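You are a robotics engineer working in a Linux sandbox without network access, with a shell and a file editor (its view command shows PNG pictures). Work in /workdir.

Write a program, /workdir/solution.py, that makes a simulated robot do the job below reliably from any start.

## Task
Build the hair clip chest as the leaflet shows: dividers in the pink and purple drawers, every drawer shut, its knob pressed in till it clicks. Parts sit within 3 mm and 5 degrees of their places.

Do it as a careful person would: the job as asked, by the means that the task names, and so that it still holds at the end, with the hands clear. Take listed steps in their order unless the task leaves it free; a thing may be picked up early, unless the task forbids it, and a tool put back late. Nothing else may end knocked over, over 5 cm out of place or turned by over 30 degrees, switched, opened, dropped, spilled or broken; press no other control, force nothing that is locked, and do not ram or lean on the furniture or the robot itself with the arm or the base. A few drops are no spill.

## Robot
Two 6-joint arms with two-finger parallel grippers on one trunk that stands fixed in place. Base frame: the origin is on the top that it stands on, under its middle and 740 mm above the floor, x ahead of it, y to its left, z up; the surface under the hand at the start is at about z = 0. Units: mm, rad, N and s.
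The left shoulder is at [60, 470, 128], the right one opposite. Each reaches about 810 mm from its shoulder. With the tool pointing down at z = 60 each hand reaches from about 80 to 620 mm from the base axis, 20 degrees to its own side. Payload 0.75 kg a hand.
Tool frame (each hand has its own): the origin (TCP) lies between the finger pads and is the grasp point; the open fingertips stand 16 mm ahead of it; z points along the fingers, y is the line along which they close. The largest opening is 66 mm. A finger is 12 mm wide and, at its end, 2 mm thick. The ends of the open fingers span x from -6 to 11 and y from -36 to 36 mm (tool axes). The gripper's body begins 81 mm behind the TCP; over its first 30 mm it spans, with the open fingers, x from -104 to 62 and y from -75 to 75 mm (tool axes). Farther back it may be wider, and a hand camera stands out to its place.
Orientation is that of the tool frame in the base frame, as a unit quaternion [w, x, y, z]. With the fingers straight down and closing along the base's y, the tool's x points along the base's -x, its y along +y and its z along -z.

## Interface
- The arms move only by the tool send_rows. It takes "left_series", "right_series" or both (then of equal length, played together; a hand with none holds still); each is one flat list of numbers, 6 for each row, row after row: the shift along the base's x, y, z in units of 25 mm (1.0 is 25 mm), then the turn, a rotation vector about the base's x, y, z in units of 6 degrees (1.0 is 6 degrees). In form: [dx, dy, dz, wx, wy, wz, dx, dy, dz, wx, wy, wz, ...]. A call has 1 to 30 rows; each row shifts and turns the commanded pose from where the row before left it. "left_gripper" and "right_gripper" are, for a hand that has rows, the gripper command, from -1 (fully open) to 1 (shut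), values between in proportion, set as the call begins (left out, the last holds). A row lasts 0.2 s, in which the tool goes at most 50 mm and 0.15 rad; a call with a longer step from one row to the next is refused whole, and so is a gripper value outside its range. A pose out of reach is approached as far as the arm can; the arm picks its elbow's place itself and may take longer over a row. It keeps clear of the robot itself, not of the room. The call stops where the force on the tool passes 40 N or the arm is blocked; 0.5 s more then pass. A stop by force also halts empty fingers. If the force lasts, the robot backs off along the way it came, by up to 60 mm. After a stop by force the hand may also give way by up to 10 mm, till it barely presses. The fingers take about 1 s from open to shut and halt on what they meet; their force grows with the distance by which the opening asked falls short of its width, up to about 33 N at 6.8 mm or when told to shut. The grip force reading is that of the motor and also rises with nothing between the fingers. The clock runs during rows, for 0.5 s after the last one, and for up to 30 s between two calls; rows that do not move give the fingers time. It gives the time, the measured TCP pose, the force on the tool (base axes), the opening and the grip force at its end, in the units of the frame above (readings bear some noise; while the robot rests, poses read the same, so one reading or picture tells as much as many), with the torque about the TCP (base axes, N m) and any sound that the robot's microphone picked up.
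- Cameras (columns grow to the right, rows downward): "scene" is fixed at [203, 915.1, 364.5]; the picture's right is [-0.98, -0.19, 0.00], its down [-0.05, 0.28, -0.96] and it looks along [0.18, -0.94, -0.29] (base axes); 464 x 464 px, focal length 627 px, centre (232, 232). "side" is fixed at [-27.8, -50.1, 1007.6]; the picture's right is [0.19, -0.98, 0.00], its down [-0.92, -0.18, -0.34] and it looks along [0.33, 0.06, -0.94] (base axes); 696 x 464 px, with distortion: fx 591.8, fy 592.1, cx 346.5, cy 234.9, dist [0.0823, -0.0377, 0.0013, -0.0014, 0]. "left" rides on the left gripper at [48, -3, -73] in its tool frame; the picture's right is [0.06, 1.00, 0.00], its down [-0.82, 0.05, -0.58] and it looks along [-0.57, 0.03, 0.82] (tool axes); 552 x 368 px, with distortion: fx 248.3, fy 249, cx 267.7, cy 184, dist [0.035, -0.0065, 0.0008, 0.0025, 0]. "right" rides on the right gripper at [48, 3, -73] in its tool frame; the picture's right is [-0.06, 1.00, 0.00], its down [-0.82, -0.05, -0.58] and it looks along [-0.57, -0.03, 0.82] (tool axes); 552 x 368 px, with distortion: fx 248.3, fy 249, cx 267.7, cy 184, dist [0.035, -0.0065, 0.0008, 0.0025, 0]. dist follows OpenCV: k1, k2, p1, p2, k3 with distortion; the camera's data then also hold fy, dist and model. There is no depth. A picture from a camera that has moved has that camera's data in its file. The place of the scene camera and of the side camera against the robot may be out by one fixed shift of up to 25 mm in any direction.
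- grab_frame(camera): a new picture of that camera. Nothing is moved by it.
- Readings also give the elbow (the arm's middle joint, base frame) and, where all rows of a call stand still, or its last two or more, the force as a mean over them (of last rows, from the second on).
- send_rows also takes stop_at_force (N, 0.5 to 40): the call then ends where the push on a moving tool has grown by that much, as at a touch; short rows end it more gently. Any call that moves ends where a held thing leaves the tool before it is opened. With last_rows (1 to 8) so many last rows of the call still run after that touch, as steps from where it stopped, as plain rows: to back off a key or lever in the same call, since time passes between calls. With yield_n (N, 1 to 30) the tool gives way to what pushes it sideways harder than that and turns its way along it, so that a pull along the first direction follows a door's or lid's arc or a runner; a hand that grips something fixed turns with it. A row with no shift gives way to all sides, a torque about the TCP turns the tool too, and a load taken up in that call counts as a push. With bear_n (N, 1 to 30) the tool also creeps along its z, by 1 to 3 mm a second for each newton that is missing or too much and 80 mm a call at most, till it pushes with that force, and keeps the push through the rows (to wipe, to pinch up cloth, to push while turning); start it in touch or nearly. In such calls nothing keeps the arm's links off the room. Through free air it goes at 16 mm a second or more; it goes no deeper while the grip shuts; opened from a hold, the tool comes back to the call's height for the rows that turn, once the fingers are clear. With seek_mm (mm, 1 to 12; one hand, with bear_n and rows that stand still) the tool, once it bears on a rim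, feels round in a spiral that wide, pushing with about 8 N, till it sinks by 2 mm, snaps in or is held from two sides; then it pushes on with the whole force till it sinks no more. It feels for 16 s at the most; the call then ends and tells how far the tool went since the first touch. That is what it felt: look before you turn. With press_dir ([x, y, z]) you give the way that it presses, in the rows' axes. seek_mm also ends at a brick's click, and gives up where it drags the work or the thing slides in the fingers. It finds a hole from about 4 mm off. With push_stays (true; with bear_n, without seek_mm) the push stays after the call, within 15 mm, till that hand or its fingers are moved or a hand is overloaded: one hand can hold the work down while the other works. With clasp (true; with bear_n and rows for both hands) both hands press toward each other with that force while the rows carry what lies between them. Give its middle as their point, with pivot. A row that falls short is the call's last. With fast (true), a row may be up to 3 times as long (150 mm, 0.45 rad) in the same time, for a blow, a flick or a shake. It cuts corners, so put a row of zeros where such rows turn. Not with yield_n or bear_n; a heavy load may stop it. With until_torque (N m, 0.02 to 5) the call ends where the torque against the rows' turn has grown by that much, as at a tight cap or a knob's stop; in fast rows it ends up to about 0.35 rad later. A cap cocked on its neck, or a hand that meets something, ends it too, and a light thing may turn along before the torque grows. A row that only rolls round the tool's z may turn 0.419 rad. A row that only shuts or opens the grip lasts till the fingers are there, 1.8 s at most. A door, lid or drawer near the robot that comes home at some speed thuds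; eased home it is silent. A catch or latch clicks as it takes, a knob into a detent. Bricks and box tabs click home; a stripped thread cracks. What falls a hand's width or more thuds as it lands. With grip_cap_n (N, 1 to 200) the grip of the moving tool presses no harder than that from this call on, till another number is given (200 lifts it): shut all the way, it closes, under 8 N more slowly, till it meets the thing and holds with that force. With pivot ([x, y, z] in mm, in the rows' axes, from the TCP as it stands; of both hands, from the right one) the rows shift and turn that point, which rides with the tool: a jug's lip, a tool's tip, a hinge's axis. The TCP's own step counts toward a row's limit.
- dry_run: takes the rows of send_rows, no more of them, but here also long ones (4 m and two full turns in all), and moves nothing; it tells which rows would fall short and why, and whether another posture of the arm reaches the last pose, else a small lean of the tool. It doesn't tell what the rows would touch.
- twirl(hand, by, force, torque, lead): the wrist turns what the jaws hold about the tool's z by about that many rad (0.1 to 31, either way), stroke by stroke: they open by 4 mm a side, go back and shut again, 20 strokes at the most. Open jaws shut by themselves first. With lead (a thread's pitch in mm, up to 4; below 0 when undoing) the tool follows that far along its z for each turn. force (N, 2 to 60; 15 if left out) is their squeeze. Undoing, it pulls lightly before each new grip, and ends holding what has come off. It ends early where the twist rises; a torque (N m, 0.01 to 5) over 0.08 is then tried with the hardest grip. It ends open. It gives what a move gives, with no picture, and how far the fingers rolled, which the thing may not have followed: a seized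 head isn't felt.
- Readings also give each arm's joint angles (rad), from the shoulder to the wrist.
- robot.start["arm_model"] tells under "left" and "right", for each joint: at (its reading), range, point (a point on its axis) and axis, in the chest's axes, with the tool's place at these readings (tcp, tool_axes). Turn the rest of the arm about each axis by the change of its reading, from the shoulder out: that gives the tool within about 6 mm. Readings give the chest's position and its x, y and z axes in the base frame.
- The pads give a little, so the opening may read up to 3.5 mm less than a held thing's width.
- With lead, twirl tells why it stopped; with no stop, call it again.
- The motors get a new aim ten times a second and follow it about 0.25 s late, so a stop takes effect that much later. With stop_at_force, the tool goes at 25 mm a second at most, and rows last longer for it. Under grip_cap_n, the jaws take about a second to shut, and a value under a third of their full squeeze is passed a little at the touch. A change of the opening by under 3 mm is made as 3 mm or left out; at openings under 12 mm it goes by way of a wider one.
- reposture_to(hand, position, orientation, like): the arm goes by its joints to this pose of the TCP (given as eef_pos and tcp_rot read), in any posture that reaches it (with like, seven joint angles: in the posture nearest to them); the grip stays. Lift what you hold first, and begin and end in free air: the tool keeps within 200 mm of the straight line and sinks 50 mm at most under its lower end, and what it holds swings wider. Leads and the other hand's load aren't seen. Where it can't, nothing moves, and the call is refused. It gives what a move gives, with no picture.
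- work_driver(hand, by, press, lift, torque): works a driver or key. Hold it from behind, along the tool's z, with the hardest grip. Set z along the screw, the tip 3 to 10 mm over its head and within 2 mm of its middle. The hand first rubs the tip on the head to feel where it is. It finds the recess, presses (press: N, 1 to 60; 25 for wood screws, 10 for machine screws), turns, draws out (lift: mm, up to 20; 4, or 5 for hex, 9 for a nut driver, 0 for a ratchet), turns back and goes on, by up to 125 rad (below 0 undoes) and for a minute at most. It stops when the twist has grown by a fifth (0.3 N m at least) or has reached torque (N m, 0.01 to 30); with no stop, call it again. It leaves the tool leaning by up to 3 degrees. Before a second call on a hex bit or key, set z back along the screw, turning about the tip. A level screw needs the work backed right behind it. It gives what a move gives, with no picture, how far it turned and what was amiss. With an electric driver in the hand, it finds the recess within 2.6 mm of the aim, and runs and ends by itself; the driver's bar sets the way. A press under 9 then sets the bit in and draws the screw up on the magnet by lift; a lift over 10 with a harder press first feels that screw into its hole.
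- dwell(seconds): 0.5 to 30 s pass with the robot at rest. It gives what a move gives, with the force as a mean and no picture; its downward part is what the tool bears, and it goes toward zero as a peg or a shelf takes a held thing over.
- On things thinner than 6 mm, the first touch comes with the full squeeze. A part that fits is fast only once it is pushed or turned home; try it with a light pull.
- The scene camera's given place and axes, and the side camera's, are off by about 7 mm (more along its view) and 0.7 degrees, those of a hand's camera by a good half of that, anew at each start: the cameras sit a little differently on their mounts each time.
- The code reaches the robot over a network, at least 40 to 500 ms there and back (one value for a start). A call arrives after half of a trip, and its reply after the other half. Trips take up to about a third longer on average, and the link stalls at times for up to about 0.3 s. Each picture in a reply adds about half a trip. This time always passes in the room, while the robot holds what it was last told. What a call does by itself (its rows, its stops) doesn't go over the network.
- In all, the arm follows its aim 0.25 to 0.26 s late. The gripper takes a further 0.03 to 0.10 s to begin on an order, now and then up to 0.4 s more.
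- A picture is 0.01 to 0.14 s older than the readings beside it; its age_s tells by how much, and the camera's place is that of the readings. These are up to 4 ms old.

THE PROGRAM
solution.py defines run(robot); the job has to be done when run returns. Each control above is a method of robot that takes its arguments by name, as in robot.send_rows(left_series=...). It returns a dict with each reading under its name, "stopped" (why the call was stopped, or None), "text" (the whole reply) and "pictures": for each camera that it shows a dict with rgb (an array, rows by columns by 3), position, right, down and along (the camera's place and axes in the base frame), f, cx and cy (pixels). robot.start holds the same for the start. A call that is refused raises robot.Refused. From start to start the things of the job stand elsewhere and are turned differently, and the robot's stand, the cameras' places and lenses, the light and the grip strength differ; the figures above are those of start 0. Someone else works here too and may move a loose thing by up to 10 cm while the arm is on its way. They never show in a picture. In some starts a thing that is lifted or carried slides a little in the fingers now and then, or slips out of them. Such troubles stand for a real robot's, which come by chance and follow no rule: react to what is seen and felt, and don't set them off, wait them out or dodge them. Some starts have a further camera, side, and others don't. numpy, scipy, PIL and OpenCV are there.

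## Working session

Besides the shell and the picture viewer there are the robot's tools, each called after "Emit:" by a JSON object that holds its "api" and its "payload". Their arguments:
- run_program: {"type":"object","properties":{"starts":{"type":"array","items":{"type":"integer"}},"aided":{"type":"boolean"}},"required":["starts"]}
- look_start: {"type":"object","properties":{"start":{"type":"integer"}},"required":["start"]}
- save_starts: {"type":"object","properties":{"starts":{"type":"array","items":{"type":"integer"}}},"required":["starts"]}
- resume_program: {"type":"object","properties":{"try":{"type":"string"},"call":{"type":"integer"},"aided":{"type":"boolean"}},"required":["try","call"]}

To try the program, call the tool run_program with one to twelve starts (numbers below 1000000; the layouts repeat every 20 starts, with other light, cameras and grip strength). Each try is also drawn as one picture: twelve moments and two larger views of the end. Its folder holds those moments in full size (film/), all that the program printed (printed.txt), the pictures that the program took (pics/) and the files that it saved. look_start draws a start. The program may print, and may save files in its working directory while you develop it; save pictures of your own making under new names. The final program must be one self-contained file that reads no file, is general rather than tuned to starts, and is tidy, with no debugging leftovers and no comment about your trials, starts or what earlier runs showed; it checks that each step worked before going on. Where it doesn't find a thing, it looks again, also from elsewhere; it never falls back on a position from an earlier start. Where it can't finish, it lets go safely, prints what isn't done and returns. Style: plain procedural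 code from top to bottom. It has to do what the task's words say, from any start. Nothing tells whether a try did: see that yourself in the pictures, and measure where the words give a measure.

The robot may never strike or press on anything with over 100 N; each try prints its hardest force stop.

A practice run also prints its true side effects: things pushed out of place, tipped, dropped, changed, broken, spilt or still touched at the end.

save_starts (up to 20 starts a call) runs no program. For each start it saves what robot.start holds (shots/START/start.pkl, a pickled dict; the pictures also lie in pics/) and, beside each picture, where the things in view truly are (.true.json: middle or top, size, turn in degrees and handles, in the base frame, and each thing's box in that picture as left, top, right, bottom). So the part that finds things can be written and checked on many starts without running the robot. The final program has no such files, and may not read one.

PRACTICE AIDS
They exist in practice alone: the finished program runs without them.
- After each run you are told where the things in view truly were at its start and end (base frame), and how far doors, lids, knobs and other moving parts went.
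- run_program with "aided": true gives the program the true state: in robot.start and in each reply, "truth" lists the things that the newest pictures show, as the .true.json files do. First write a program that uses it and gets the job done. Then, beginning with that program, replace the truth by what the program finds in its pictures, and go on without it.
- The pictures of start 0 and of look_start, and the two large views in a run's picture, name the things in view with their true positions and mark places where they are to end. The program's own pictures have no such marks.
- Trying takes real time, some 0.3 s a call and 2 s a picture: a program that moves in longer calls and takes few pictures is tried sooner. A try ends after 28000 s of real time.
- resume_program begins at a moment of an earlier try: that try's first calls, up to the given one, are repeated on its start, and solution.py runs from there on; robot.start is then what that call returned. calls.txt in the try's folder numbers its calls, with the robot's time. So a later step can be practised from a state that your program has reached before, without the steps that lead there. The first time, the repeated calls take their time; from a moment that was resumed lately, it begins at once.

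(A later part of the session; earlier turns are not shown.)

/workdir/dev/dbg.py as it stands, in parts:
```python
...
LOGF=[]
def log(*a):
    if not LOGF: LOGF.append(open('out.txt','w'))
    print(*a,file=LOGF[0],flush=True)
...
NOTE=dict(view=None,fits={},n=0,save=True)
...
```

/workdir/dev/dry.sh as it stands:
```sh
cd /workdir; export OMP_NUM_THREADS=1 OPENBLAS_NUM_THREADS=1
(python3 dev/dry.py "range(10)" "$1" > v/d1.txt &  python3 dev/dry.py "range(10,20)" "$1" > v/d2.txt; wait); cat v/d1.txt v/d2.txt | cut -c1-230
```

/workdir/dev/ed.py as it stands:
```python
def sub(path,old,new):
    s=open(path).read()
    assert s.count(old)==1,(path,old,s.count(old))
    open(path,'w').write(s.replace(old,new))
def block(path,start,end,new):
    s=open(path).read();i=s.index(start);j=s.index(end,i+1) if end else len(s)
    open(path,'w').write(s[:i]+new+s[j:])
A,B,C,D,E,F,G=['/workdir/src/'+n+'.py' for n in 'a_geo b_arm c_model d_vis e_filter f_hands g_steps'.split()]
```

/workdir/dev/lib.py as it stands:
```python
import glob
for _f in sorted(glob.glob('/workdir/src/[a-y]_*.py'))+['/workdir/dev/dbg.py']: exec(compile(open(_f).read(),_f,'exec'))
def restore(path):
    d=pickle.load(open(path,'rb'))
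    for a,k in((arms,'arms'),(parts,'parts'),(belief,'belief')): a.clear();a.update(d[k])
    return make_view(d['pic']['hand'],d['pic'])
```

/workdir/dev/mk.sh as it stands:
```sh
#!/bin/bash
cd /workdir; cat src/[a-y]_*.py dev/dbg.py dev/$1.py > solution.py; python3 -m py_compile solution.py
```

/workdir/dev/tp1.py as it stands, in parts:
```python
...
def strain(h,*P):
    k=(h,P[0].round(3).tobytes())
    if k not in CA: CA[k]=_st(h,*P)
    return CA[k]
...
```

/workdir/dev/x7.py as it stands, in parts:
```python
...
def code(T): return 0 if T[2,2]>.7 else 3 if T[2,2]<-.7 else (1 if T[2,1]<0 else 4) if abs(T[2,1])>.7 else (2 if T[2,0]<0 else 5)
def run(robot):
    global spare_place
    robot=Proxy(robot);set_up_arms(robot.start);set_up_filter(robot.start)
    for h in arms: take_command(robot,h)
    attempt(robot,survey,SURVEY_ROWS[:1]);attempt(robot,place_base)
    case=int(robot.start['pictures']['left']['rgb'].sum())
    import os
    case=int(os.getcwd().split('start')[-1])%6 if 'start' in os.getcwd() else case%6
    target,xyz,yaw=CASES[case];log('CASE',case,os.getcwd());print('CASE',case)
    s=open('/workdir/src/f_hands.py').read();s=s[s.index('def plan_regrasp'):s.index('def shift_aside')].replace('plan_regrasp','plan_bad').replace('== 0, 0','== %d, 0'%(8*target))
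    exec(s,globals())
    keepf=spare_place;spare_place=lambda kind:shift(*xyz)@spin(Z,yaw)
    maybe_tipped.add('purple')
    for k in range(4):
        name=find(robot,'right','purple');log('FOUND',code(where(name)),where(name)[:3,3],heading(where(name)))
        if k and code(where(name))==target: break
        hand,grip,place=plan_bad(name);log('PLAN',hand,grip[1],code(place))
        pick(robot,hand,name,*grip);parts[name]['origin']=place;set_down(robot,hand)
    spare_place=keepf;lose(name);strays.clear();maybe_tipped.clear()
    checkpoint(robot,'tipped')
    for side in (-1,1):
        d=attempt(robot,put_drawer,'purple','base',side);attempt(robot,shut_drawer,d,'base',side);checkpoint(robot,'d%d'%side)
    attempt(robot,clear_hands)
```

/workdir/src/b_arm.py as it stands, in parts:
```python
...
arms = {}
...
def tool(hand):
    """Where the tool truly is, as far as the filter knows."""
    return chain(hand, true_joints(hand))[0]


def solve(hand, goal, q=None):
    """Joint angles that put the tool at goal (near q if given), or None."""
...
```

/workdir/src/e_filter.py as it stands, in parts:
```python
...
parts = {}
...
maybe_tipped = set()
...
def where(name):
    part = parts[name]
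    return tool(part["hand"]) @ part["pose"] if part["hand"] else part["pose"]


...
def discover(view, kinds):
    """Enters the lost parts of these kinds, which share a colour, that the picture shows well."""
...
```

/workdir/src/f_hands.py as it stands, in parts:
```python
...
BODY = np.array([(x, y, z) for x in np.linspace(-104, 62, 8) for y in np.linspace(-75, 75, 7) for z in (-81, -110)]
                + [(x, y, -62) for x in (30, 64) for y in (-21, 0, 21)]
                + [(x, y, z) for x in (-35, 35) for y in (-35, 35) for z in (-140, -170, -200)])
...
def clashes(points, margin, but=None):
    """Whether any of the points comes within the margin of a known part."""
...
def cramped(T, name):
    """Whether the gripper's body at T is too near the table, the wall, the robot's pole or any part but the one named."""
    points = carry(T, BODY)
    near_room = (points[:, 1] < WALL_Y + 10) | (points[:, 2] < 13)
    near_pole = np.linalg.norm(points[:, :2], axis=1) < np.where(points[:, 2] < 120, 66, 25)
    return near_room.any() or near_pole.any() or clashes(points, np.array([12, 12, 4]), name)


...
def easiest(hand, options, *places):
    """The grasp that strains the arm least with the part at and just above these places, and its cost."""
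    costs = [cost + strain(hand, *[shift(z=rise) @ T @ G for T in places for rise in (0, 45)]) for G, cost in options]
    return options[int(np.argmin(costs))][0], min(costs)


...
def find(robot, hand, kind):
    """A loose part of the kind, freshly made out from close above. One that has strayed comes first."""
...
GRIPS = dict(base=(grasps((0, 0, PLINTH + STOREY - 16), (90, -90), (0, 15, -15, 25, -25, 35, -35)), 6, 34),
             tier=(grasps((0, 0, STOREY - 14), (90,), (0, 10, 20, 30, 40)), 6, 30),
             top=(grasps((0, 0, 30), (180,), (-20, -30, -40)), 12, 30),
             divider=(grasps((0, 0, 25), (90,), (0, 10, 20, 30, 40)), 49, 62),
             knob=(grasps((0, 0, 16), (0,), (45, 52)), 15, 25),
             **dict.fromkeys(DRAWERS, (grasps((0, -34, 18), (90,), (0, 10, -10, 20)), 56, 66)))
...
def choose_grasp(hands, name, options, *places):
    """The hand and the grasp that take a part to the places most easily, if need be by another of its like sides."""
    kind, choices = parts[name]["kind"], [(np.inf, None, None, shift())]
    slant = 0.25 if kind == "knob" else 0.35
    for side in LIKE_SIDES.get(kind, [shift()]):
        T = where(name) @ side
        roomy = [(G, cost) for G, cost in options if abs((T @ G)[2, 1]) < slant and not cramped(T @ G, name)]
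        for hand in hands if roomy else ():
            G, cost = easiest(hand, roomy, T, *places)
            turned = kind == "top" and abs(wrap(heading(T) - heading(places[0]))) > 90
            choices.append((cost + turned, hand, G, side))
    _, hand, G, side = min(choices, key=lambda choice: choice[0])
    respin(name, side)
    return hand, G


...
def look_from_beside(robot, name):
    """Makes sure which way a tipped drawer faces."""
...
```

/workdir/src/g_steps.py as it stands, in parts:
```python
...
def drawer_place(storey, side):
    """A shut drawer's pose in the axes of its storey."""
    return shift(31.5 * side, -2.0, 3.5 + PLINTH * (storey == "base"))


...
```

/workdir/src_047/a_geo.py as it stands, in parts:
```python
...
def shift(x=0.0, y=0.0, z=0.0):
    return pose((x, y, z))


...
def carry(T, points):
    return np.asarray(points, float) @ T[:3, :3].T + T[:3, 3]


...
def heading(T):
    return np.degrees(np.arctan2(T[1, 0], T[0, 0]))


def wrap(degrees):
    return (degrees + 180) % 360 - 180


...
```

```bash
cd /workdir; cat > dev/ask2.py <<'E'
exec(open('/workdir/dev/lib.py').read())
NOTE['save']=False
LOGF.append(open('/dev/null','w'))
v=restore('/workdir/runs/054_start127/0424.pkl')
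maybe_tipped.add('pink');parts['pink 2']['lost']=True;discover(v,['pink']);name='pink 2'
print(where(name))
at=lambda out: where('tier 2')@drawer_place('tier 2',1)@shift(0,-out,0)
hand,G=choose_grasp(['right'],name,GRIPS['pink'][0],at(110),at(30))
print(hand,where(name)@G)
goal=where(name)@G@shift(z=-65)
print('here',tool('right'),arms['right']['q'])
print(arms['right']['limits'].T)
for h in range(0,260,15):
    T=shift(z=h)@goal;print(h,T[:3,3],solve('right',T),strain('right',T),clashes(carry(T,BODY),np.array([25,25,18])))
E
python3 dev/ask2.py
```

```text
[[ -0.72   0.7    0.01 190.16]
 [ -0.7   -0.72  -0.01  55.32]
 [  0.    -0.01   1.    -0.01]
 [  0.     0.     0.     1.  ]]
right [[ -0.69   0.72   0.11 167.22]
 [  0.71   0.7   -0.12  78.84]
 [ -0.16  -0.    -0.99  30.62]
 [  0.     0.     0.     1.  ]]
here [[ -0.96   0.01   0.26 134.08]
 [  0.01   1.     0.01  57.39]
 [ -0.26   0.01  -0.96 154.94]
 [  0.     0.     0.     1.  ]] [ 1.5   0.62  0.89 -0.16  1.62  1.49]
[[-3.05 -1.82  0.03 -3.05 -1.83 -3.05]
 [ 3.05  1.22  3.11  3.05  2.2   3.05]]
0 [159.75  86.53  94.73] None inf False
15 [159.75  86.53 109.73] None inf False
30 [159.75  86.53 124.73] None inf False
45 [159.75  86.53 139.73] None inf False
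60 [159.75  86.53 154.73] None inf False
75 [159.75  86.53 169.73] None inf False
90 [159.75  86.53 184.73] None inf False
105 [159.75  86.53 199.73] None inf False
120 [159.75  86.53 214.73] None inf False
135 [159.75  86.53 229.73] None inf False
150 [159.75  86.53 244.73] None inf False
165 [159.75  86.53 259.73] None inf False
180 [159.75  86.53 274.73] None inf False
195 [159.75  86.53 289.73] None inf False
210 [159.75  86.53 304.73] None inf False
225 [159.75  86.53 319.73] None inf False
240 [159.75  86.53 334.73] None inf False
255 [159.75  86.53 349.73] None inf False
```

```bash
cd /workdir; python3 - <<'E'
exec(open('dev/ed.py').read())
sub(F,'''        roomy = [(G, cost) for G, cost in options if abs((T @ G)[2, 1]) < slant and not cramped(T @ G, name)]
        for hand in hands if roomy else ():
            G, cost = easiest(hand, roomy, T, *places)
            turned = kind == "top" and abs(wrap(heading(T) - heading(places[0]))) > 90
            choices.append((cost + turned, hand, G, side))
''','''        roomy = [(G, cost) for G, cost in options if abs((T @ G)[2, 1]) < slant and not cramped(T @ G, name)]
        turned = kind == "top" and abs(wrap(heading(T) - heading(places[0]))) > 90
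        for hand in hands:
            reached = [(G, cost) for G, cost in roomy if strain(hand, T @ G @ shift(z=-65)) < np.inf]
            if reached:
                G, cost = easiest(hand, reached, T, *places)
                choices.append((cost + turned, hand, G, side))
''')
E
bash dev/mk.sh x9; time bash dev/dry.sh "[0]"
```

```text
0 0 ok (346 0 -89) [('r', 1)] {'hands': (18.62, "put_knob['pink 2', 'tier 2']"), 'table': (3.55, "put_knob['purple 2', 'base']")}
1 1 ok (346 0 -89) [('l', 1)] {'hands': (18.62, "put_knob['pink 2', 'tier 2']"), 'table': (3.55, "put_knob['purple 2', 'base']")}
2 2 ok (346 0 -90) [('l', 1)] {'hands': (18.62, "put_knob['pink 2', 'tier 2']"), 'table': (3.55, "put_knob['purple 2', 'base']")}
3 3 ok (346 0 -90) [('l', 1)] {'hands': (18.62, "put_knob['pink 2', 'tier 2']"), 'table': (3.55, "put_knob['purple 2', 'base']")}
4 4 ok (346 0 -90) [('l', 1)] {'wall': (0.3, "put_drawer['pink', 'tier 2', -1]"), 'hands': (18.62, "put_knob['pink 2', 'tier 2']"), 'table': (3.55, "put_knob['purple 2', 'base']")}
5 5 ok (346 0 -89) [('l', 1)] {'hands': (18.62, "put_knob['pink 2', 'tier 2']"), 'table': (3.55, "put_knob['purple 2', 'base']")}
6 6 ok (346 0 -90) [('l', 1)] {'hands': (18.62, "put_knob['pink 2', 'tier 2']"), 'table': (3.55, "put_knob['purple 2', 'base']")}
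7 7 ok (346 0 -89) [('l', 1)] {'hands': (18.62, "put_knob['pink 2', 'tier 2']"), 'table': (3.55, "put_knob['purple 2', 'base']")}
8 8 ok (346 0 -90) [('l', 1)] {'hands': (18.62, "put_knob['pink 2', 'tier 2']"), 'table': (3.55, "put_knob['purple 2', 'base']")}
9 9 ok (346 0 -90) [('l', 1)] {'wall': (-4.65, "put_drawer['pink', 'tier 2', -1]"), 'hands': (18.62, "put_knob['pink 2', 'tier 2']"), 'table': (3.55, "put_knob['purple 2', 'base']")}
10 10 ok (333 -56 -105) [('r', 1)] {'hands': (17.51, "put_knob['purple 2', 'base']"), 'table': (3.55, "put_knob['purple 2', 'base']")}
11 11 FAIL put_drawer['pink', 'tier 2', -1] no pink part can be taken @['build:434', 'attempt:64', 'put_drawer:100'] (346 0 -90) [('l', 1)] {'wall': (0.34, "put_drawer['pink', 'tier 2', -1]")}
12 12 ok (346 0 -90) [('l', 1)] {'hands': (18.62, "put_knob['pink 2', 'tier 2']"), 'table': (3.55, "put_knob['purple 2', 'base']")}
13 13 ok (346 0 -90) [('l', 1)] {'wall': (3.61, "put_drawer['pink', 'tier 2', -1]"), 'hands': (18.62, "put_knob['pink 2', 'tier 2']"), 'table': (3.55, "put_knob['purple 2', 'base']")}
14 14 ok (344 -6 -91) [('l', 1)] {'hands': (16.31, "put_knob['purple 2', 'base']"), 'table': (3.55, "put_knob['purple 2', 'base']")}
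15 15 ok (346 0 -90) [('l', 1)] {'hands': (18.62, "put_knob['pink 2', 'tier 2']"), 'table': (3.55, "put_knob['purple 2', 'base']")}
16 16 ok (346 0 -90) [('l', 1)] {'hands': (18.62, "put_knob['pink 2', 'tier 2']"), 'table': (3.55, "put_knob['purple 2', 'base']")}
17 17 ok (333 -56 -105) [('r', 1)] {'hands': (17.5, "put_knob['purple 2', 'base']"), 'table': (3.55, "put_knob['purple 2', 'base']")}
18 18 ok (346 0 -90) [('l', 1)] {'wall': (-1.55, "put_drawer['pink', 'tier 2', -1]"), 'hands': (18.62, "put_knob['pink 2', 'tier 2']"), 'table': (3.55, "put_knob['purple 2', 'base']")}
19 19 ok (346 0 -90) [('l', 1)] {'hands': (18.62, "put_knob['pink 2', 'tier 2']"), 'table': (3.55, "put_knob['purple 2', 'base']")}
real	2m9.057s
user	4m2.217s
sys	0m1.222s
```

Emit:
{"api": "resume_program", "payload": {"try": "047_start127", "call": 347, "aided": true}}

```text
start 127: the program ran to its end; ended at 977 s after 103 calls; force stops 0; side effects: none; picture: runs/055_start127/film.png
truly, at the start (base frame, mm): clip chest base middle [382.0, 32.0, 32.0], turned -167.0 degrees; chest tier middle [307.0, 385.0, 27.0], turned -90.0 degrees; chest tier middle [439.0, 385.0, 27.0], turned -90.0 degrees; chest top middle [454.0, 228.0, 22.0], turned -90.0 degrees; purple chest drawer middle [421.0, -237.0, 21.0], turned -91.0 degrees; white drawer divider middle [366.0, 283.0, 19.0], turned 0.0 degrees; purple chest drawer middle [303.0, -148.0, 21.0], turned -91.0 degrees; white drawer divider middle [366.0, 248.0, 19.0], turned 0.0 degrees; green chest drawer middle [299.0, -320.0, 21.0], turned -91.0 degrees; green chest drawer middle [423.0, -151.0, 21.0], turned -91.0 degrees; pink chest drawer middle [301.0, -234.0, 21.0], turned -91.0 degrees; white drawer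 divider middle [366.0, 213.0, 19.0], turned 0.0 degrees; pink chest drawer middle [419.0, -323.0, 21.0], turned -91.0 degrees; white drawer divider middle [366.0, 178.0, 19.0], turned 0.0 degrees; drawer knob middle [275.0, 270.0, 16.0], turned 90.0 degrees; drawer knob middle [275.0, 230.0, 16.0], turned 90.0 degrees
truly, at the end (base frame, mm): clip chest base middle [344.0, 4.0, 32.0], turned -90.0 degrees; chest tier middle [344.0, 4.0, 80.0], turned -90.0 degrees; chest tier middle [344.0, 4.0, 119.0], turned -90.0 degrees; chest top middle [454.0, 228.0, 22.0], turned -90.0 degrees; purple chest drawer middle [342.0, -28.0, 39.0], turned -90.0 degrees; white drawer divider middle [366.0, 283.0, 19.0], turned 0.0 degrees; purple chest drawer middle [341.0, 36.0, 39.0], turned -90.0 degrees; white drawer divider middle [366.0, 248.0, 19.0], turned 0.0 degrees; green chest drawer middle [342.0, -28.0, 78.0], turned -90.0 degrees; green chest drawer middle [342.0, 35.0, 78.0], turned -90.0 degrees; pink chest drawer middle [342.0, 35.0, 117.0], turned -90.0 degrees; pink chest drawer middle [342.0, -28.0, 117.0], turned -90.0 degrees; drawer knob middle [275.0, 270.0, 16.0], turned 90.0 degrees; drawer knob middle [275.0, 230.0, 16.0], turned 90.0 degrees; drawer knob middle [275.0, 190.0, 16.0], turned 90.0 degrees; drawer knob middle [313.0, 270.0, 16.0], turned 90.0 degrees
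```

```bash
cd /workdir; cat dev/dry.py; diff <(sed -n '/^def strain/,/^def settle/p' src_047/b_arm.py) <(sed -n '/^def strain/,/^def settle/p' src/b_arm.py); diff <(sed -n '/^def cramped/,/^def stop/p' src_047/f_hands.py) <(sed -n '/^def cramped/,/^def stop/p' src/f_hands.py)
```

```text
exec(open('/workdir/dev/lib.py').read())
import json,traceback,collections
log=lambda *a:None
TRUE=[];WORST={};STEP=['']
def load(n):
    s=pickle.load(open('/workdir/shots/%d/start.pkl'%n,'rb'));T={}
    for f in glob.glob('/workdir/shots/%d/pics/*.true.json'%n):
        for t in json.load(open(f))['things']:
            k=kind_of(t['name']) if 'tray' not in t['name'] and 'rack' not in t['name'] and 'leaflet' not in t['name'] else None
            if 'knob' in t['name'] and k: k='knob'
            if k: T[(k,tuple(t['centre']))]=t
    out=[]
    for (k,c),t in T.items():
        P=shift(c[0],c[1],t['foot_top_z'][0])@spin(Z,t['yaw'])
        if k=='knob' and t['foot_top_z'][1]-t['foot_top_z'][0]<17: P=shift(c[0],c[1],0)@spin(Z,t['yaw'])@shift(10,0,0)@RESTS['knob'][1]
        out.append((k,P))
    ks=[P for k,P in out if k=='knob'];top=[P for k,P in out if k=='top'][0]
    out=[o for o in out if o[0]!='knob']+[('knob',shift(top[0,3]-179+dx,top[1,3]+2+dy,6)) for dx in(0,40) for dy in(-40,0,40)]
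    return s,out
def worst(key,v):
    if v<WORST.get(key,(1e9,))[0]: WORST[key]=(round(float(v),2),STEP[0])
def drive(robot,hand,path,origin=None):
    arm=arms[hand];L=arm['limits'];other='left' if hand=='right' else 'right'
    ob=carry(tool(other),np.r_[BODY,[[0,0,0]]])
    for q in path:
        worst('limit',min((q-L[:,0]).min(),(L[:,1]-q).min()));worst('elbow',q[2])
        T,ax,pl=chain(hand,q);p=carry(T,BODY);low=p[p[:,2]<120]
        if len(low): worst('pole',np.linalg.norm(low[:,:2],axis=1).min())
        worst('wall',pl[2][1]+505)
        tt=chain(hand,q+joint_error(hand,q))[0];p=carry(tt,BODY)
        worst('hands',np.linalg.norm(p[:,None]-ob,axis=2).min());worst('table',p[:,2].min())
    arm['q']=path[-1];arm['command']=chain(hand,path[-1])[0]
settle=lambda robot,hand,goal,*a:move(robot,hand,goal) or 0
def bear(robot,hand,q,a,b):
    if hand=='left' and norm(b)>10: sounds.append('snap')
    return collections.defaultdict(int)
def set_grip(robot,hand,w): arms[hand]['width']=w
wipe=lambda *a:None
pin_depth=lambda *a:3
gap_under=lambda *a:0
ajar=lambda *a:0
clicked=lambda:True
grip_holds=lambda *a:True
take_command=lambda *a:None
look=lambda robot,hand:dict(hand=hand)
sight=lambda *a:True
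choose_rest=lambda *a:None
share_in_view=lambda v,n:0
def take_stock(v): discover(v,list(COUNTS))
def discover(v,kinds):
    for k,P in TRUE:
        if k not in kinds: continue
        used=[p for p in parts.values() if p['kind']==k and not p['lost'] and norm(p.get('origin',p['pose'])[:3,3]-P[:3,3])<5]
        free=[n for n in parts if parts[n]['kind']==k and parts[n]['lost']]
        if not used and free: put(free[0],P,sigmas(1,1));parts[free[0]]['racked']=False
_lose=lose
def lose(name):
    if name=='base':
        TRUE[:]=[(k,where('base') if k=='base' else P) for k,P in TRUE];parts['base'].pop('origin',None)
    _lose(name)
PLANS=[];_sb=slide_base
def slide_base(r,h,G,sh): PLANS.append((h[0],sh));_sb(r,h,G,sh)
def attempt(robot,step,*a):
    STEP[0]='%s%s'%(step.__name__,list(a));return step(robot,*a)
def dry(n,seed):
    s,TRUE[:]=load(n);WORST.clear();PLANS.clear()
    for st in(arms,parts,belief,shapes,strays): st.clear()
    set_up_arms(s);set_up_filter(s);rng=np.random.default_rng(seed)
    for a in arms.values(): a['offset']=rng.normal(0,.025,6)
    rack=[P for k,P in TRUE if k=='knob']
    res='ok'
    try: build(None,list(range(9)));clear_hands(None)
    except Trouble as e: res='FAIL %s %s @%s'%(STEP[0],e,[f.name+':%d'%f.lineno for f in traceback.extract_tb(e.__traceback__)][-4:-1])
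    b=where('base');print(n,seed,res,'(%d %d %d)'%(b[0,3],b[1,3],heading(b)),PLANS,{k:v for k,v in WORST.items() if v[0]<dict(limit=.05,elbow=.3,pole=66,wall=5,hands=30,table=12)[k]},flush=True)
if __name__=='__main__':
    for n in eval(sys.argv[1]):
        for seed in eval(sys.argv[2]): dry(n,seed*20+n)
10c10
<                      (elbow[1] + 505) / 100]
---
>                      (elbow[1] - WALL_Y - 45) / 100]
2c2
<     """Whether the gripper's body at T is too near the table, the robot's pole or any part but the one named."""
---
>     """Whether the gripper's body at T is too near the table, the wall, the robot's pole or any part but the one named."""
3a4
>     near_room = (points[:, 1] < WALL_Y + 10) | (points[:, 2] < 13)
5c6
<     return points[:, 2].min() < 13 or near_pole.any() or clashes(points, np.array([12, 12, 4]), name)
---
>     return near_room.any() or near_pole.any() or clashes(points, np.array([12, 12, 4]), name)
```

```bash
cd /workdir; python3 - <<'E'
exec(open('dev/ed.py').read())
sub(F,'''if strain(hand, T @ G @ shift(z=-65)) < np.inf]''','''if solve(hand, T @ G @ shift(z=-65)) is not None]''')
E
bash dev/dry.sh "[0,1]" | cut -c1-110 | awk '{print $1,$2,$3,($3=="ok"?"":$0)}' | paste - - - -; bash dev/mk.sh x7
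```

```text
0 0 ok 	0 20 ok 	1 1 ok 	1 21 ok 
2 2 ok 	2 22 ok 	3 3 ok 	3 23 ok 
4 4 ok 	4 24 ok 	5 5 ok 	5 25 ok 
6 6 ok 	6 26 ok 	7 7 ok 	7 27 ok 
8 8 ok 	8 28 ok 	9 9 ok 	9 29 ok 
10 10 ok 	10 30 ok 	11 11 ok 	11 31 ok 
12 12 ok 	12 32 ok 	13 13 ok 	13 33 ok 
14 14 ok 	14 34 ok 	15 15 ok 	15 35 ok 
16 16 ok 	16 36 ok 	17 17 ok 	17 37 ok 
18 18 ok 	18 38 ok 	19 19 ok 	19 39 ok 
```

```bash
cd /workdir; python3 - <<'E'
s=open('dev/x7.py').read()
s=s.replace("name=find(robot,'right','purple');log('FOUND'","name=find(robot,'right','purple')\n        if where(name)[2,2]<.7: look_from_beside(robot,name)\n        log('FOUND'")
s=s.replace("def run(robot):\n    global","def run(robot):\n    try: run2(robot)\n    except Trouble as e: print('FAILED',e)\ndef run2(robot):\n    global")
open('dev/x7.py','w').write(s)
E
bash dev/mk.sh x7
```

```text
(no output)
```

Emit:
{"api": "run_program", "payload": {"starts": [0,1,2,3,4]}}

```text
start 0: the program ran to its end; ended at 530 s after 207 calls; force stops 0; side effects: none; picture: runs/056_start0/film.png
truly, at the start (base frame, mm): clip chest base middle [416.0, 26.0, 32.0], turned 11.0 degrees; chest tier middle [307.0, 385.0, 27.0], turned -90.0 degrees; chest tier middle [439.0, 385.0, 27.0], turned -90.0 degrees; chest top middle [454.0, 228.0, 22.0], turned -90.0 degrees; purple chest drawer middle [428.0, -230.0, 21.0], turned -90.0 degrees; white drawer divider middle [366.0, 283.0, 19.0], turned 0.0 degrees; purple chest drawer middle [308.0, -144.0, 21.0], turned -90.0 degrees; white drawer divider middle [366.0, 248.0, 19.0], turned 0.0 degrees; green chest drawer middle [308.0, -316.0, 21.0], turned -90.0 degrees; green chest drawer middle [428.0, -144.0, 21.0], turned -90.0 degrees; pink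 chest drawer middle [308.0, -230.0, 21.0], turned -90.0 degrees; white drawer divider middle [366.0, 213.0, 19.0], turned 0.0 degrees; pink chest drawer middle [428.0, -316.0, 21.0], turned -90.0 degrees; white drawer divider middle [366.0, 178.0, 19.0], turned 0.0 degrees; drawer knob middle [275.0, 270.0, 16.0], turned 90.0 degrees; drawer knob middle [275.0, 230.0, 16.0], turned 90.0 degrees
truly, at the end (base frame, mm): clip chest base middle [349.0, -3.0, 32.0], turned -90.0 degrees; chest tier middle [307.0, 385.0, 27.0], turned -90.0 degrees; chest tier middle [439.0, 385.0, 27.0], turned -90.0 degrees; chest top middle [454.0, 228.0, 22.0], turned -90.0 degrees; purple chest drawer middle [347.0, 29.0, 39.0], turned -90.0 degrees; white drawer divider middle [366.0, 283.0, 19.0], turned 0.0 degrees; purple chest drawer middle [347.0, -34.0, 39.0], turned -90.0 degrees; white drawer divider middle [366.0, 248.0, 19.0], turned 0.0 degrees; green chest drawer middle [308.0, -316.0, 21.0], turned -90.0 degrees; green chest drawer middle [428.0, -144.0, 21.0], turned -90.0 degrees; pink chest drawer middle [308.0, -230.0, 21.0], turned -90.0 degrees; white drawer divider middle [366.0, 213.0, 19.0], turned 0.0 degrees; pink chest drawer middle [428.0, -316.0, 21.0], turned -90.0 degrees; white drawer divider middle [366.0, 178.0, 19.0], turned 0.0 degrees; drawer knob middle [275.0, 270.0, 16.0], turned 90.0 degrees; drawer knob middle [275.0, 230.0, 16.0], turned 90.0 degrees
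CASE 0

start 1: the program ran to its end; ended at 527 s after 208 calls; force stops 0; side effects: none; picture: runs/056_start1/film.png
truly, at the start (base frame, mm): clip chest base middle [383.0, 27.0, 32.0], turned -76.0 degrees; chest tier middle [307.0, 385.0, 27.0], turned -90.0 degrees; chest tier middle [439.0, 385.0, 27.0], turned -90.0 degrees; chest top middle [454.0, 228.0, 22.0], turned -90.0 degrees; purple chest drawer middle [431.0, -227.0, 21.0], turned -89.0 degrees; white drawer divider middle [366.0, 283.0, 19.0], turned 0.0 degrees; purple chest drawer middle [309.0, -143.0, 21.0], turned -89.0 degrees; white drawer divider middle [366.0, 248.0, 19.0], turned 0.0 degrees; green chest drawer middle [312.0, -315.0, 21.0], turned -89.0 degrees; green chest drawer middle [429.0, -141.0, 21.0], turned -89.0 degrees; pink chest drawer middle [311.0, -229.0, 21.0], turned -89.0 degrees; white drawer divider middle [366.0, 213.0, 19.0], turned 0.0 degrees; pink chest drawer middle [432.0, -313.0, 21.0], turned -89.0 degrees; white drawer divider middle [366.0, 178.0, 19.0], turned 0.0 degrees; drawer knob middle [275.0, 270.0, 16.0], turned 90.0 degrees; drawer knob middle [275.0, 230.0, 16.0], turned 90.0 degrees
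truly, at the end (base frame, mm): clip chest base middle [345.0, 0.0, 32.0], turned -89.0 degrees; chest tier middle [307.0, 385.0, 27.0], turned -90.0 degrees; chest tier middle [439.0, 385.0, 27.0], turned -90.0 degrees; chest top middle [454.0, 228.0, 22.0], turned -90.0 degrees; purple chest drawer middle [343.0, 32.0, 39.0], turned -89.0 degrees; white drawer divider middle [366.0, 283.0, 19.0], turned 0.0 degrees; purple chest drawer middle [344.0, -31.0, 39.0], turned -89.0 degrees; white drawer divider middle [366.0, 248.0, 19.0], turned 0.0 degrees; green chest drawer middle [312.0, -314.0, 21.0], turned -89.0 degrees; green chest drawer middle [429.0, -141.0, 21.0], turned -89.0 degrees; pink chest drawer middle [311.0, -229.0, 21.0], turned -89.0 degrees; white drawer divider middle [366.0, 213.0, 19.0], turned 0.0 degrees; pink chest drawer middle [432.0, -312.0, 21.0], turned -89.0 degrees; white drawer divider middle [366.0, 178.0, 19.0], turned 0.0 degrees; drawer knob middle [275.0, 270.0, 16.0], turned 90.0 degrees; drawer knob middle [275.0, 230.0, 16.0], turned 90.0 degrees
CASE 1

start 2: the program ran to its end; ended at 289 s after 85 calls; force stops 0; side effects: none; picture: runs/056_start2/film.png
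truly, at the start (base frame, mm): clip chest base middle [370.0, 22.0, 32.0], turned -113.0 degrees; chest tier middle [307.0, 385.0, 27.0], turned -90.0 degrees; chest tier middle [439.0, 385.0, 27.0], turned -90.0 degrees; chest top middle [454.0, 228.0, 22.0], turned -90.0 degrees; purple chest drawer middle [439.0, -238.0, 21.0], turned -90.0 degrees; white drawer divider middle [366.0, 283.0, 19.0], turned 0.0 degrees; purple chest drawer middle [319.0, -152.0, 21.0], turned -90.0 degrees; white drawer divider middle [366.0, 248.0, 19.0], turned 0.0 degrees; green chest drawer middle [319.0, -324.0, 21.0], turned -90.0 degrees; green chest drawer middle [439.0, -152.0, 21.0], turned -90.0 degrees; pink chest drawer middle [319.0, -238.0, 21.0], turned -90.0 degrees; white drawer divider middle [366.0, 213.0, 19.0], turned 0.0 degrees; pink chest drawer middle [439.0, -324.0, 21.0], turned -90.0 degrees; white drawer divider middle [366.0, 178.0, 19.0], turned 0.0 degrees; drawer knob middle [275.0, 270.0, 16.0], turned 90.0 degrees; drawer knob middle [275.0, 230.0, 16.0], turned 90.0 degrees
truly, at the end (base frame, mm): clip chest base middle [347.0, -1.0, 32.0], turned -91.0 degrees; chest tier middle [307.0, 385.0, 27.0], turned -90.0 degrees; chest tier middle [439.0, 385.0, 27.0], turned -90.0 degrees; chest top middle [454.0, 228.0, 22.0], turned -90.0 degrees; purple chest drawer middle [439.0, -238.0, 21.0], turned -90.0 degrees; white drawer divider middle [366.0, 283.0, 19.0], turned 0.0 degrees; purple chest drawer middle [187.0, -258.0, 28.0], turned -155.0 degrees; white drawer divider middle [366.0, 248.0, 19.0], turned 0.0 degrees; green chest drawer middle [319.0, -324.0, 21.0], turned -90.0 degrees; green chest drawer middle [439.0, -152.0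, 21.0], turned -90.0 degrees; pink chest drawer middle [319.0, -238.0, 21.0], turned -90.0 degrees; white drawer divider middle [366.0, 213.0, 19.0], turned 0.0 degrees; pink chest drawer middle [439.0, -324.0, 21.0], turned -90.0 degrees; white drawer divider middle [366.0, 178.0, 19.0], turned 0.0 degrees; drawer knob middle [275.0, 270.0, 16.0], turned 90.0 degrees; drawer knob middle [275.0, 230.0, 16.0], turned 90.0 degrees
CASE 2
FAILED stopped in row 24 (right hand): the arm was blocked (upper arm on something outside); the commanded pose is now the measured one

start 3: the program ran to its end; ended at 688 s after 246 calls; force stops 0; side effects: none; picture: runs/056_start3/film.png
truly, at the start (base frame, mm): clip chest base middle [403.0, 19.0, 32.0], turned -83.0 degrees; chest tier middle [307.0, 385.0, 27.0], turned -90.0 degrees; chest tier middle [439.0, 385.0, 27.0], turned -90.0 degrees; chest top middle [454.0, 228.0, 22.0], turned -90.0 degrees; purple chest drawer middle [426.0, -240.0, 21.0], turned -95.0 degrees; white drawer divider middle [366.0, 283.0, 19.0], turned 0.0 degrees; purple chest drawer middle [314.0, -144.0, 21.0], turned -95.0 degrees; white drawer divider middle [366.0, 248.0, 19.0], turned 0.0 degrees; green chest drawer middle [299.0, -315.0, 21.0], turned -95.0 degrees; green chest drawer middle [434.0, -154.0, 21.0], turned -95.0 degrees; pink chest drawer middle [307.0, -230.0, 21.0], turned -95.0 degrees; white drawer divider middle [366.0, 213.0, 19.0], turned 0.0 degrees; pink chest drawer middle [419.0, -326.0, 21.0], turned -95.0 degrees; white drawer divider middle [366.0, 178.0, 19.0], turned 0.0 degrees; drawer knob middle [275.0, 270.0, 16.0], turned 90.0 degrees; drawer knob middle [275.0, 230.0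, 16.0], turned 90.0 degrees
truly, at the end (base frame, mm): clip chest base middle [347.0, -3.0, 32.0], turned -90.0 degrees; chest tier middle [307.0, 385.0, 27.0], turned -90.0 degrees; chest tier middle [439.0, 385.0, 27.0], turned -90.0 degrees; chest top middle [454.0, 228.0, 22.0], turned -90.0 degrees; purple chest drawer middle [345.0, 29.0, 39.0], turned -90.0 degrees; white drawer divider middle [366.0, 283.0, 19.0], turned 0.0 degrees; purple chest drawer middle [345.0, -34.0, 39.0], turned -90.0 degrees; white drawer divider middle [366.0, 248.0, 19.0], turned 0.0 degrees; green chest drawer middle [299.0, -315.0, 21.0], turned -95.0 degrees; green chest drawer middle [434.0, -154.0, 21.0], turned -95.0 degrees; pink chest drawer middle [307.0, -230.0, 21.0], turned -95.0 degrees; white drawer divider middle [366.0, 213.0, 19.0], turned 0.0 degrees; pink chest drawer middle [419.0, -326.0, 21.0], turned -95.0 degrees; white drawer divider middle [366.0, 178.0, 19.0], turned 0.0 degrees; drawer knob middle [275.0, 270.0, 16.0], turned 90.0 degrees; drawer knob middle [275.0, 230.0, 16.0], turned 90.0 degrees
CASE 3

start 4: the program ran to its end; ended at 612 s after 227 calls; force stops 0; side effects: none; picture: runs/056_start4/film.png
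truly, at the start (base frame, mm): clip chest base middle [401.0, 36.0, 32.0], turned -166.0 degrees; chest tier middle [307.0, 385.0, 27.0], turned -90.0 degrees; chest tier middle [439.0, 385.0, 27.0], turned -90.0 degrees; chest top middle [454.0, 228.0, 22.0], turned -90.0 degrees; purple chest drawer middle [435.0, -258.0, 21.0], turned -88.0 degrees; white drawer divider middle [366.0, 283.0, 19.0], turned 0.0 degrees; purple chest drawer middle [312.0, -176.0, 21.0], turned -88.0 degrees; white drawer divider middle [366.0, 248.0, 19.0], turned 0.0 degrees; green chest drawer middle [318.0, -348.0, 21.0], turned -88.0 degrees; green chest drawer middle [432.0, -172.0, 21.0], turned -88.0 degrees; pink chest drawer middle [315.0, -262.0, 21.0], turned -88.0 degrees; white drawer divider middle [366.0, 213.0, 19.0], turned 0.0 degrees; pink chest drawer middle [438.0, -344.0, 21.0], turned -88.0 degrees; white drawer divider middle [366.0, 178.0, 19.0], turned 0.0 degrees; drawer knob middle [275.0, 270.0, 16.0], turned 90.0 degrees; drawer knob middle [275.0, 230.0, 16.0], turned 90.0 degrees
truly, at the end (base frame, mm): clip chest base middle [345.0, -2.0, 32.0], turned -90.0 degrees; chest tier middle [307.0, 385.0, 27.0], turned -90.0 degrees; chest tier middle [439.0, 385.0, 27.0], turned -90.0 degrees; chest top middle [454.0, 228.0, 22.0], turned -90.0 degrees; purple chest drawer middle [343.0, 30.0, 39.0], turned -90.0 degrees; white drawer divider middle [366.0, 283.0, 19.0], turned 0.0 degrees; purple chest drawer middle [343.0, -34.0, 39.0], turned -90.0 degrees; white drawer divider middle [366.0, 248.0, 19.0], turned 0.0 degrees; green chest drawer middle [318.0, -348.0, 21.0], turned -88.0 degrees; green chest drawer middle [432.0, -172.0, 21.0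], turned -88.0 degrees; pink chest drawer middle [315.0, -262.0, 21.0], turned -88.0 degrees; white drawer divider middle [366.0, 213.0, 19.0], turned 0.0 degrees; pink chest drawer middle [438.0, -344.0, 21.0], turned -88.0 degrees; white drawer divider middle [366.0, 178.0, 19.0], turned 0.0 degrees; drawer knob middle [275.0, 270.0, 16.0], turned 90.0 degrees; drawer knob middle [275.0, 230.0, 16.0], turned 90.0 degrees
CASE 4
```

```bash
cd /workdir; tail -22 runs/056_start2/out.txt | cut -c1-260; tail -5 runs/056_start2/calls.txt
```

```text
    [65 r] purple 1 s0 q0.88 n151 chi6 [-1.39 -1.5   0.08  0.11  0.21  0.09]
    fr d right 1.45 0.26 2.08 -0.27 1.55 -0.35 -1.0 1.0 1.0 -1.0 -1.0 1.0 -2.18 -0.81 -0.39 1.43 7.16 2.41 -1.61 0.76 -1.46 -1.39 2.53 -3.17
    [68 r] purple 1 s0 q0.90 n154 chi2 [-0.73 -0.17  0.11 -0.03  0.24  0.09]
    fr d right 1.43 0.27 2.16 -0.29 1.47 -0.34 -1.0 1.0 1.0 -1.0 -1.0 1.0 1.96 5.06 -0.05 -0.81 -0.65 1.99 -2.91 0.27 -1.69 -0.54 6.82 -1.73
    settle [-0.68  0.31  0.81]
    fr i right 1.42 0.26 2.16 -0.28 1.47 -0.34 1.0 0.0 1.0 0.0 -1.0 0.0 1.19 -0.03 3.32 -0.01 -5.73 0.0 -1.74 3.31 -1.72 -1.02 6.43 -0.53
    settle [-0.63  0.34  0.86]
    fr i right 1.42 0.26 2.16 -0.28 1.47 -0.34 1.0 0.0 1.0 0.0 -1.0 0.0 -1.03 -0.21 2.78 -1.12 0.98 -6.62 -0.79 3.31 0.94 -1.02 1.85 -0.53
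    settle [0.95 0.09 0.89]
    fr d right 1.43 0.27 2.16 -0.29 1.47 -0.34 -1.0 1.0 -1.0 -1.0 1.0 -1.0 1.8 -1.99 -0.34 -1.54 1.39 0.47 -1.62 3.31 3.16 -1.02 2.64 -0.53
    settle [ 0.28 -0.11 -0.7 ]
  pick miss purple 1 [ 0.28 -0.07 -0.7   0.17 -0.02 -0.01]
    fr d right 1.42 0.21 2.14 -0.28 1.54 -0.36 0.0 -1.0 -1.0 1.0 1.0 -1.0 -1.12 -1.9 -4.27 -0.3 2.44 -0.44 -0.54 2.11 2.96 -1.94 3.47 -0.25
    fr d right 1.71 -0.17 2.62 -1.06 0.91 2.17 0.0 1.0 1.0 -1.0 -1.0 1.0 0.69 -2.71 -0.64 -5.01 -0.77 1.11 -0.54 0.97 0.39 -2.12 4.93 -0.52
    fr d right 1.89 -0.2 2.62 -0.95 1.02 2.22 1.0 -1.0 -1.0 1.0 1.0 -1.0 -0.83 -3.83 0.48 0.17 -1.48 -4.06 -0.54 -0.66 0.01 -5.13 4.47 0.15
    fr d right 1.09 -0.18 1.69 0.05 1.65 2.47 0.0 0.0 -0.0 0.0 0.0 0.0 -1.48 -0.12 -6.99 8.61 -4.69 3.32 -1.04 -2.96 0.3 -5.03 3.58 -2.29
    [82 r] purple 2 s0 q0.84 n105 chi1 [ 0.07  0.5   0.35  0.14 -0.01 -0.07]
    [82 r] purple 1 s-1 q0.71 n65 chi0 [-2.36 -0.18 -0.39  0.07 -0.05  0.6 ]
    fr d right 1.21 -0.04 1.88 -0.08 1.55 2.62 -0.0 0.0 -0.0 -0.0 0.0 -0.0 1.96 13.42 3.33 2.41 -4.84 4.15 -1.04 -2.96 0.3 -5.03 3.58 -2.29
    [84 r] purple 1 s-1 q0.89 n67 chi0 [-0.37 -0.23  0.03  0.02 -0.85  0.05]
  STOP 85 stopped in row 24 (right hand): the arm was blocked (upper arm on something outside); the commanded pose is now the measured one
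  TEXT 85 the right upper arm leant on something, up to 31 N
81 269.9 s send_rows
82 270.3 s grab_frame
83 277.6 s send_rows
84 278.1 s grab_frame
85 288.9 s send_rows
```

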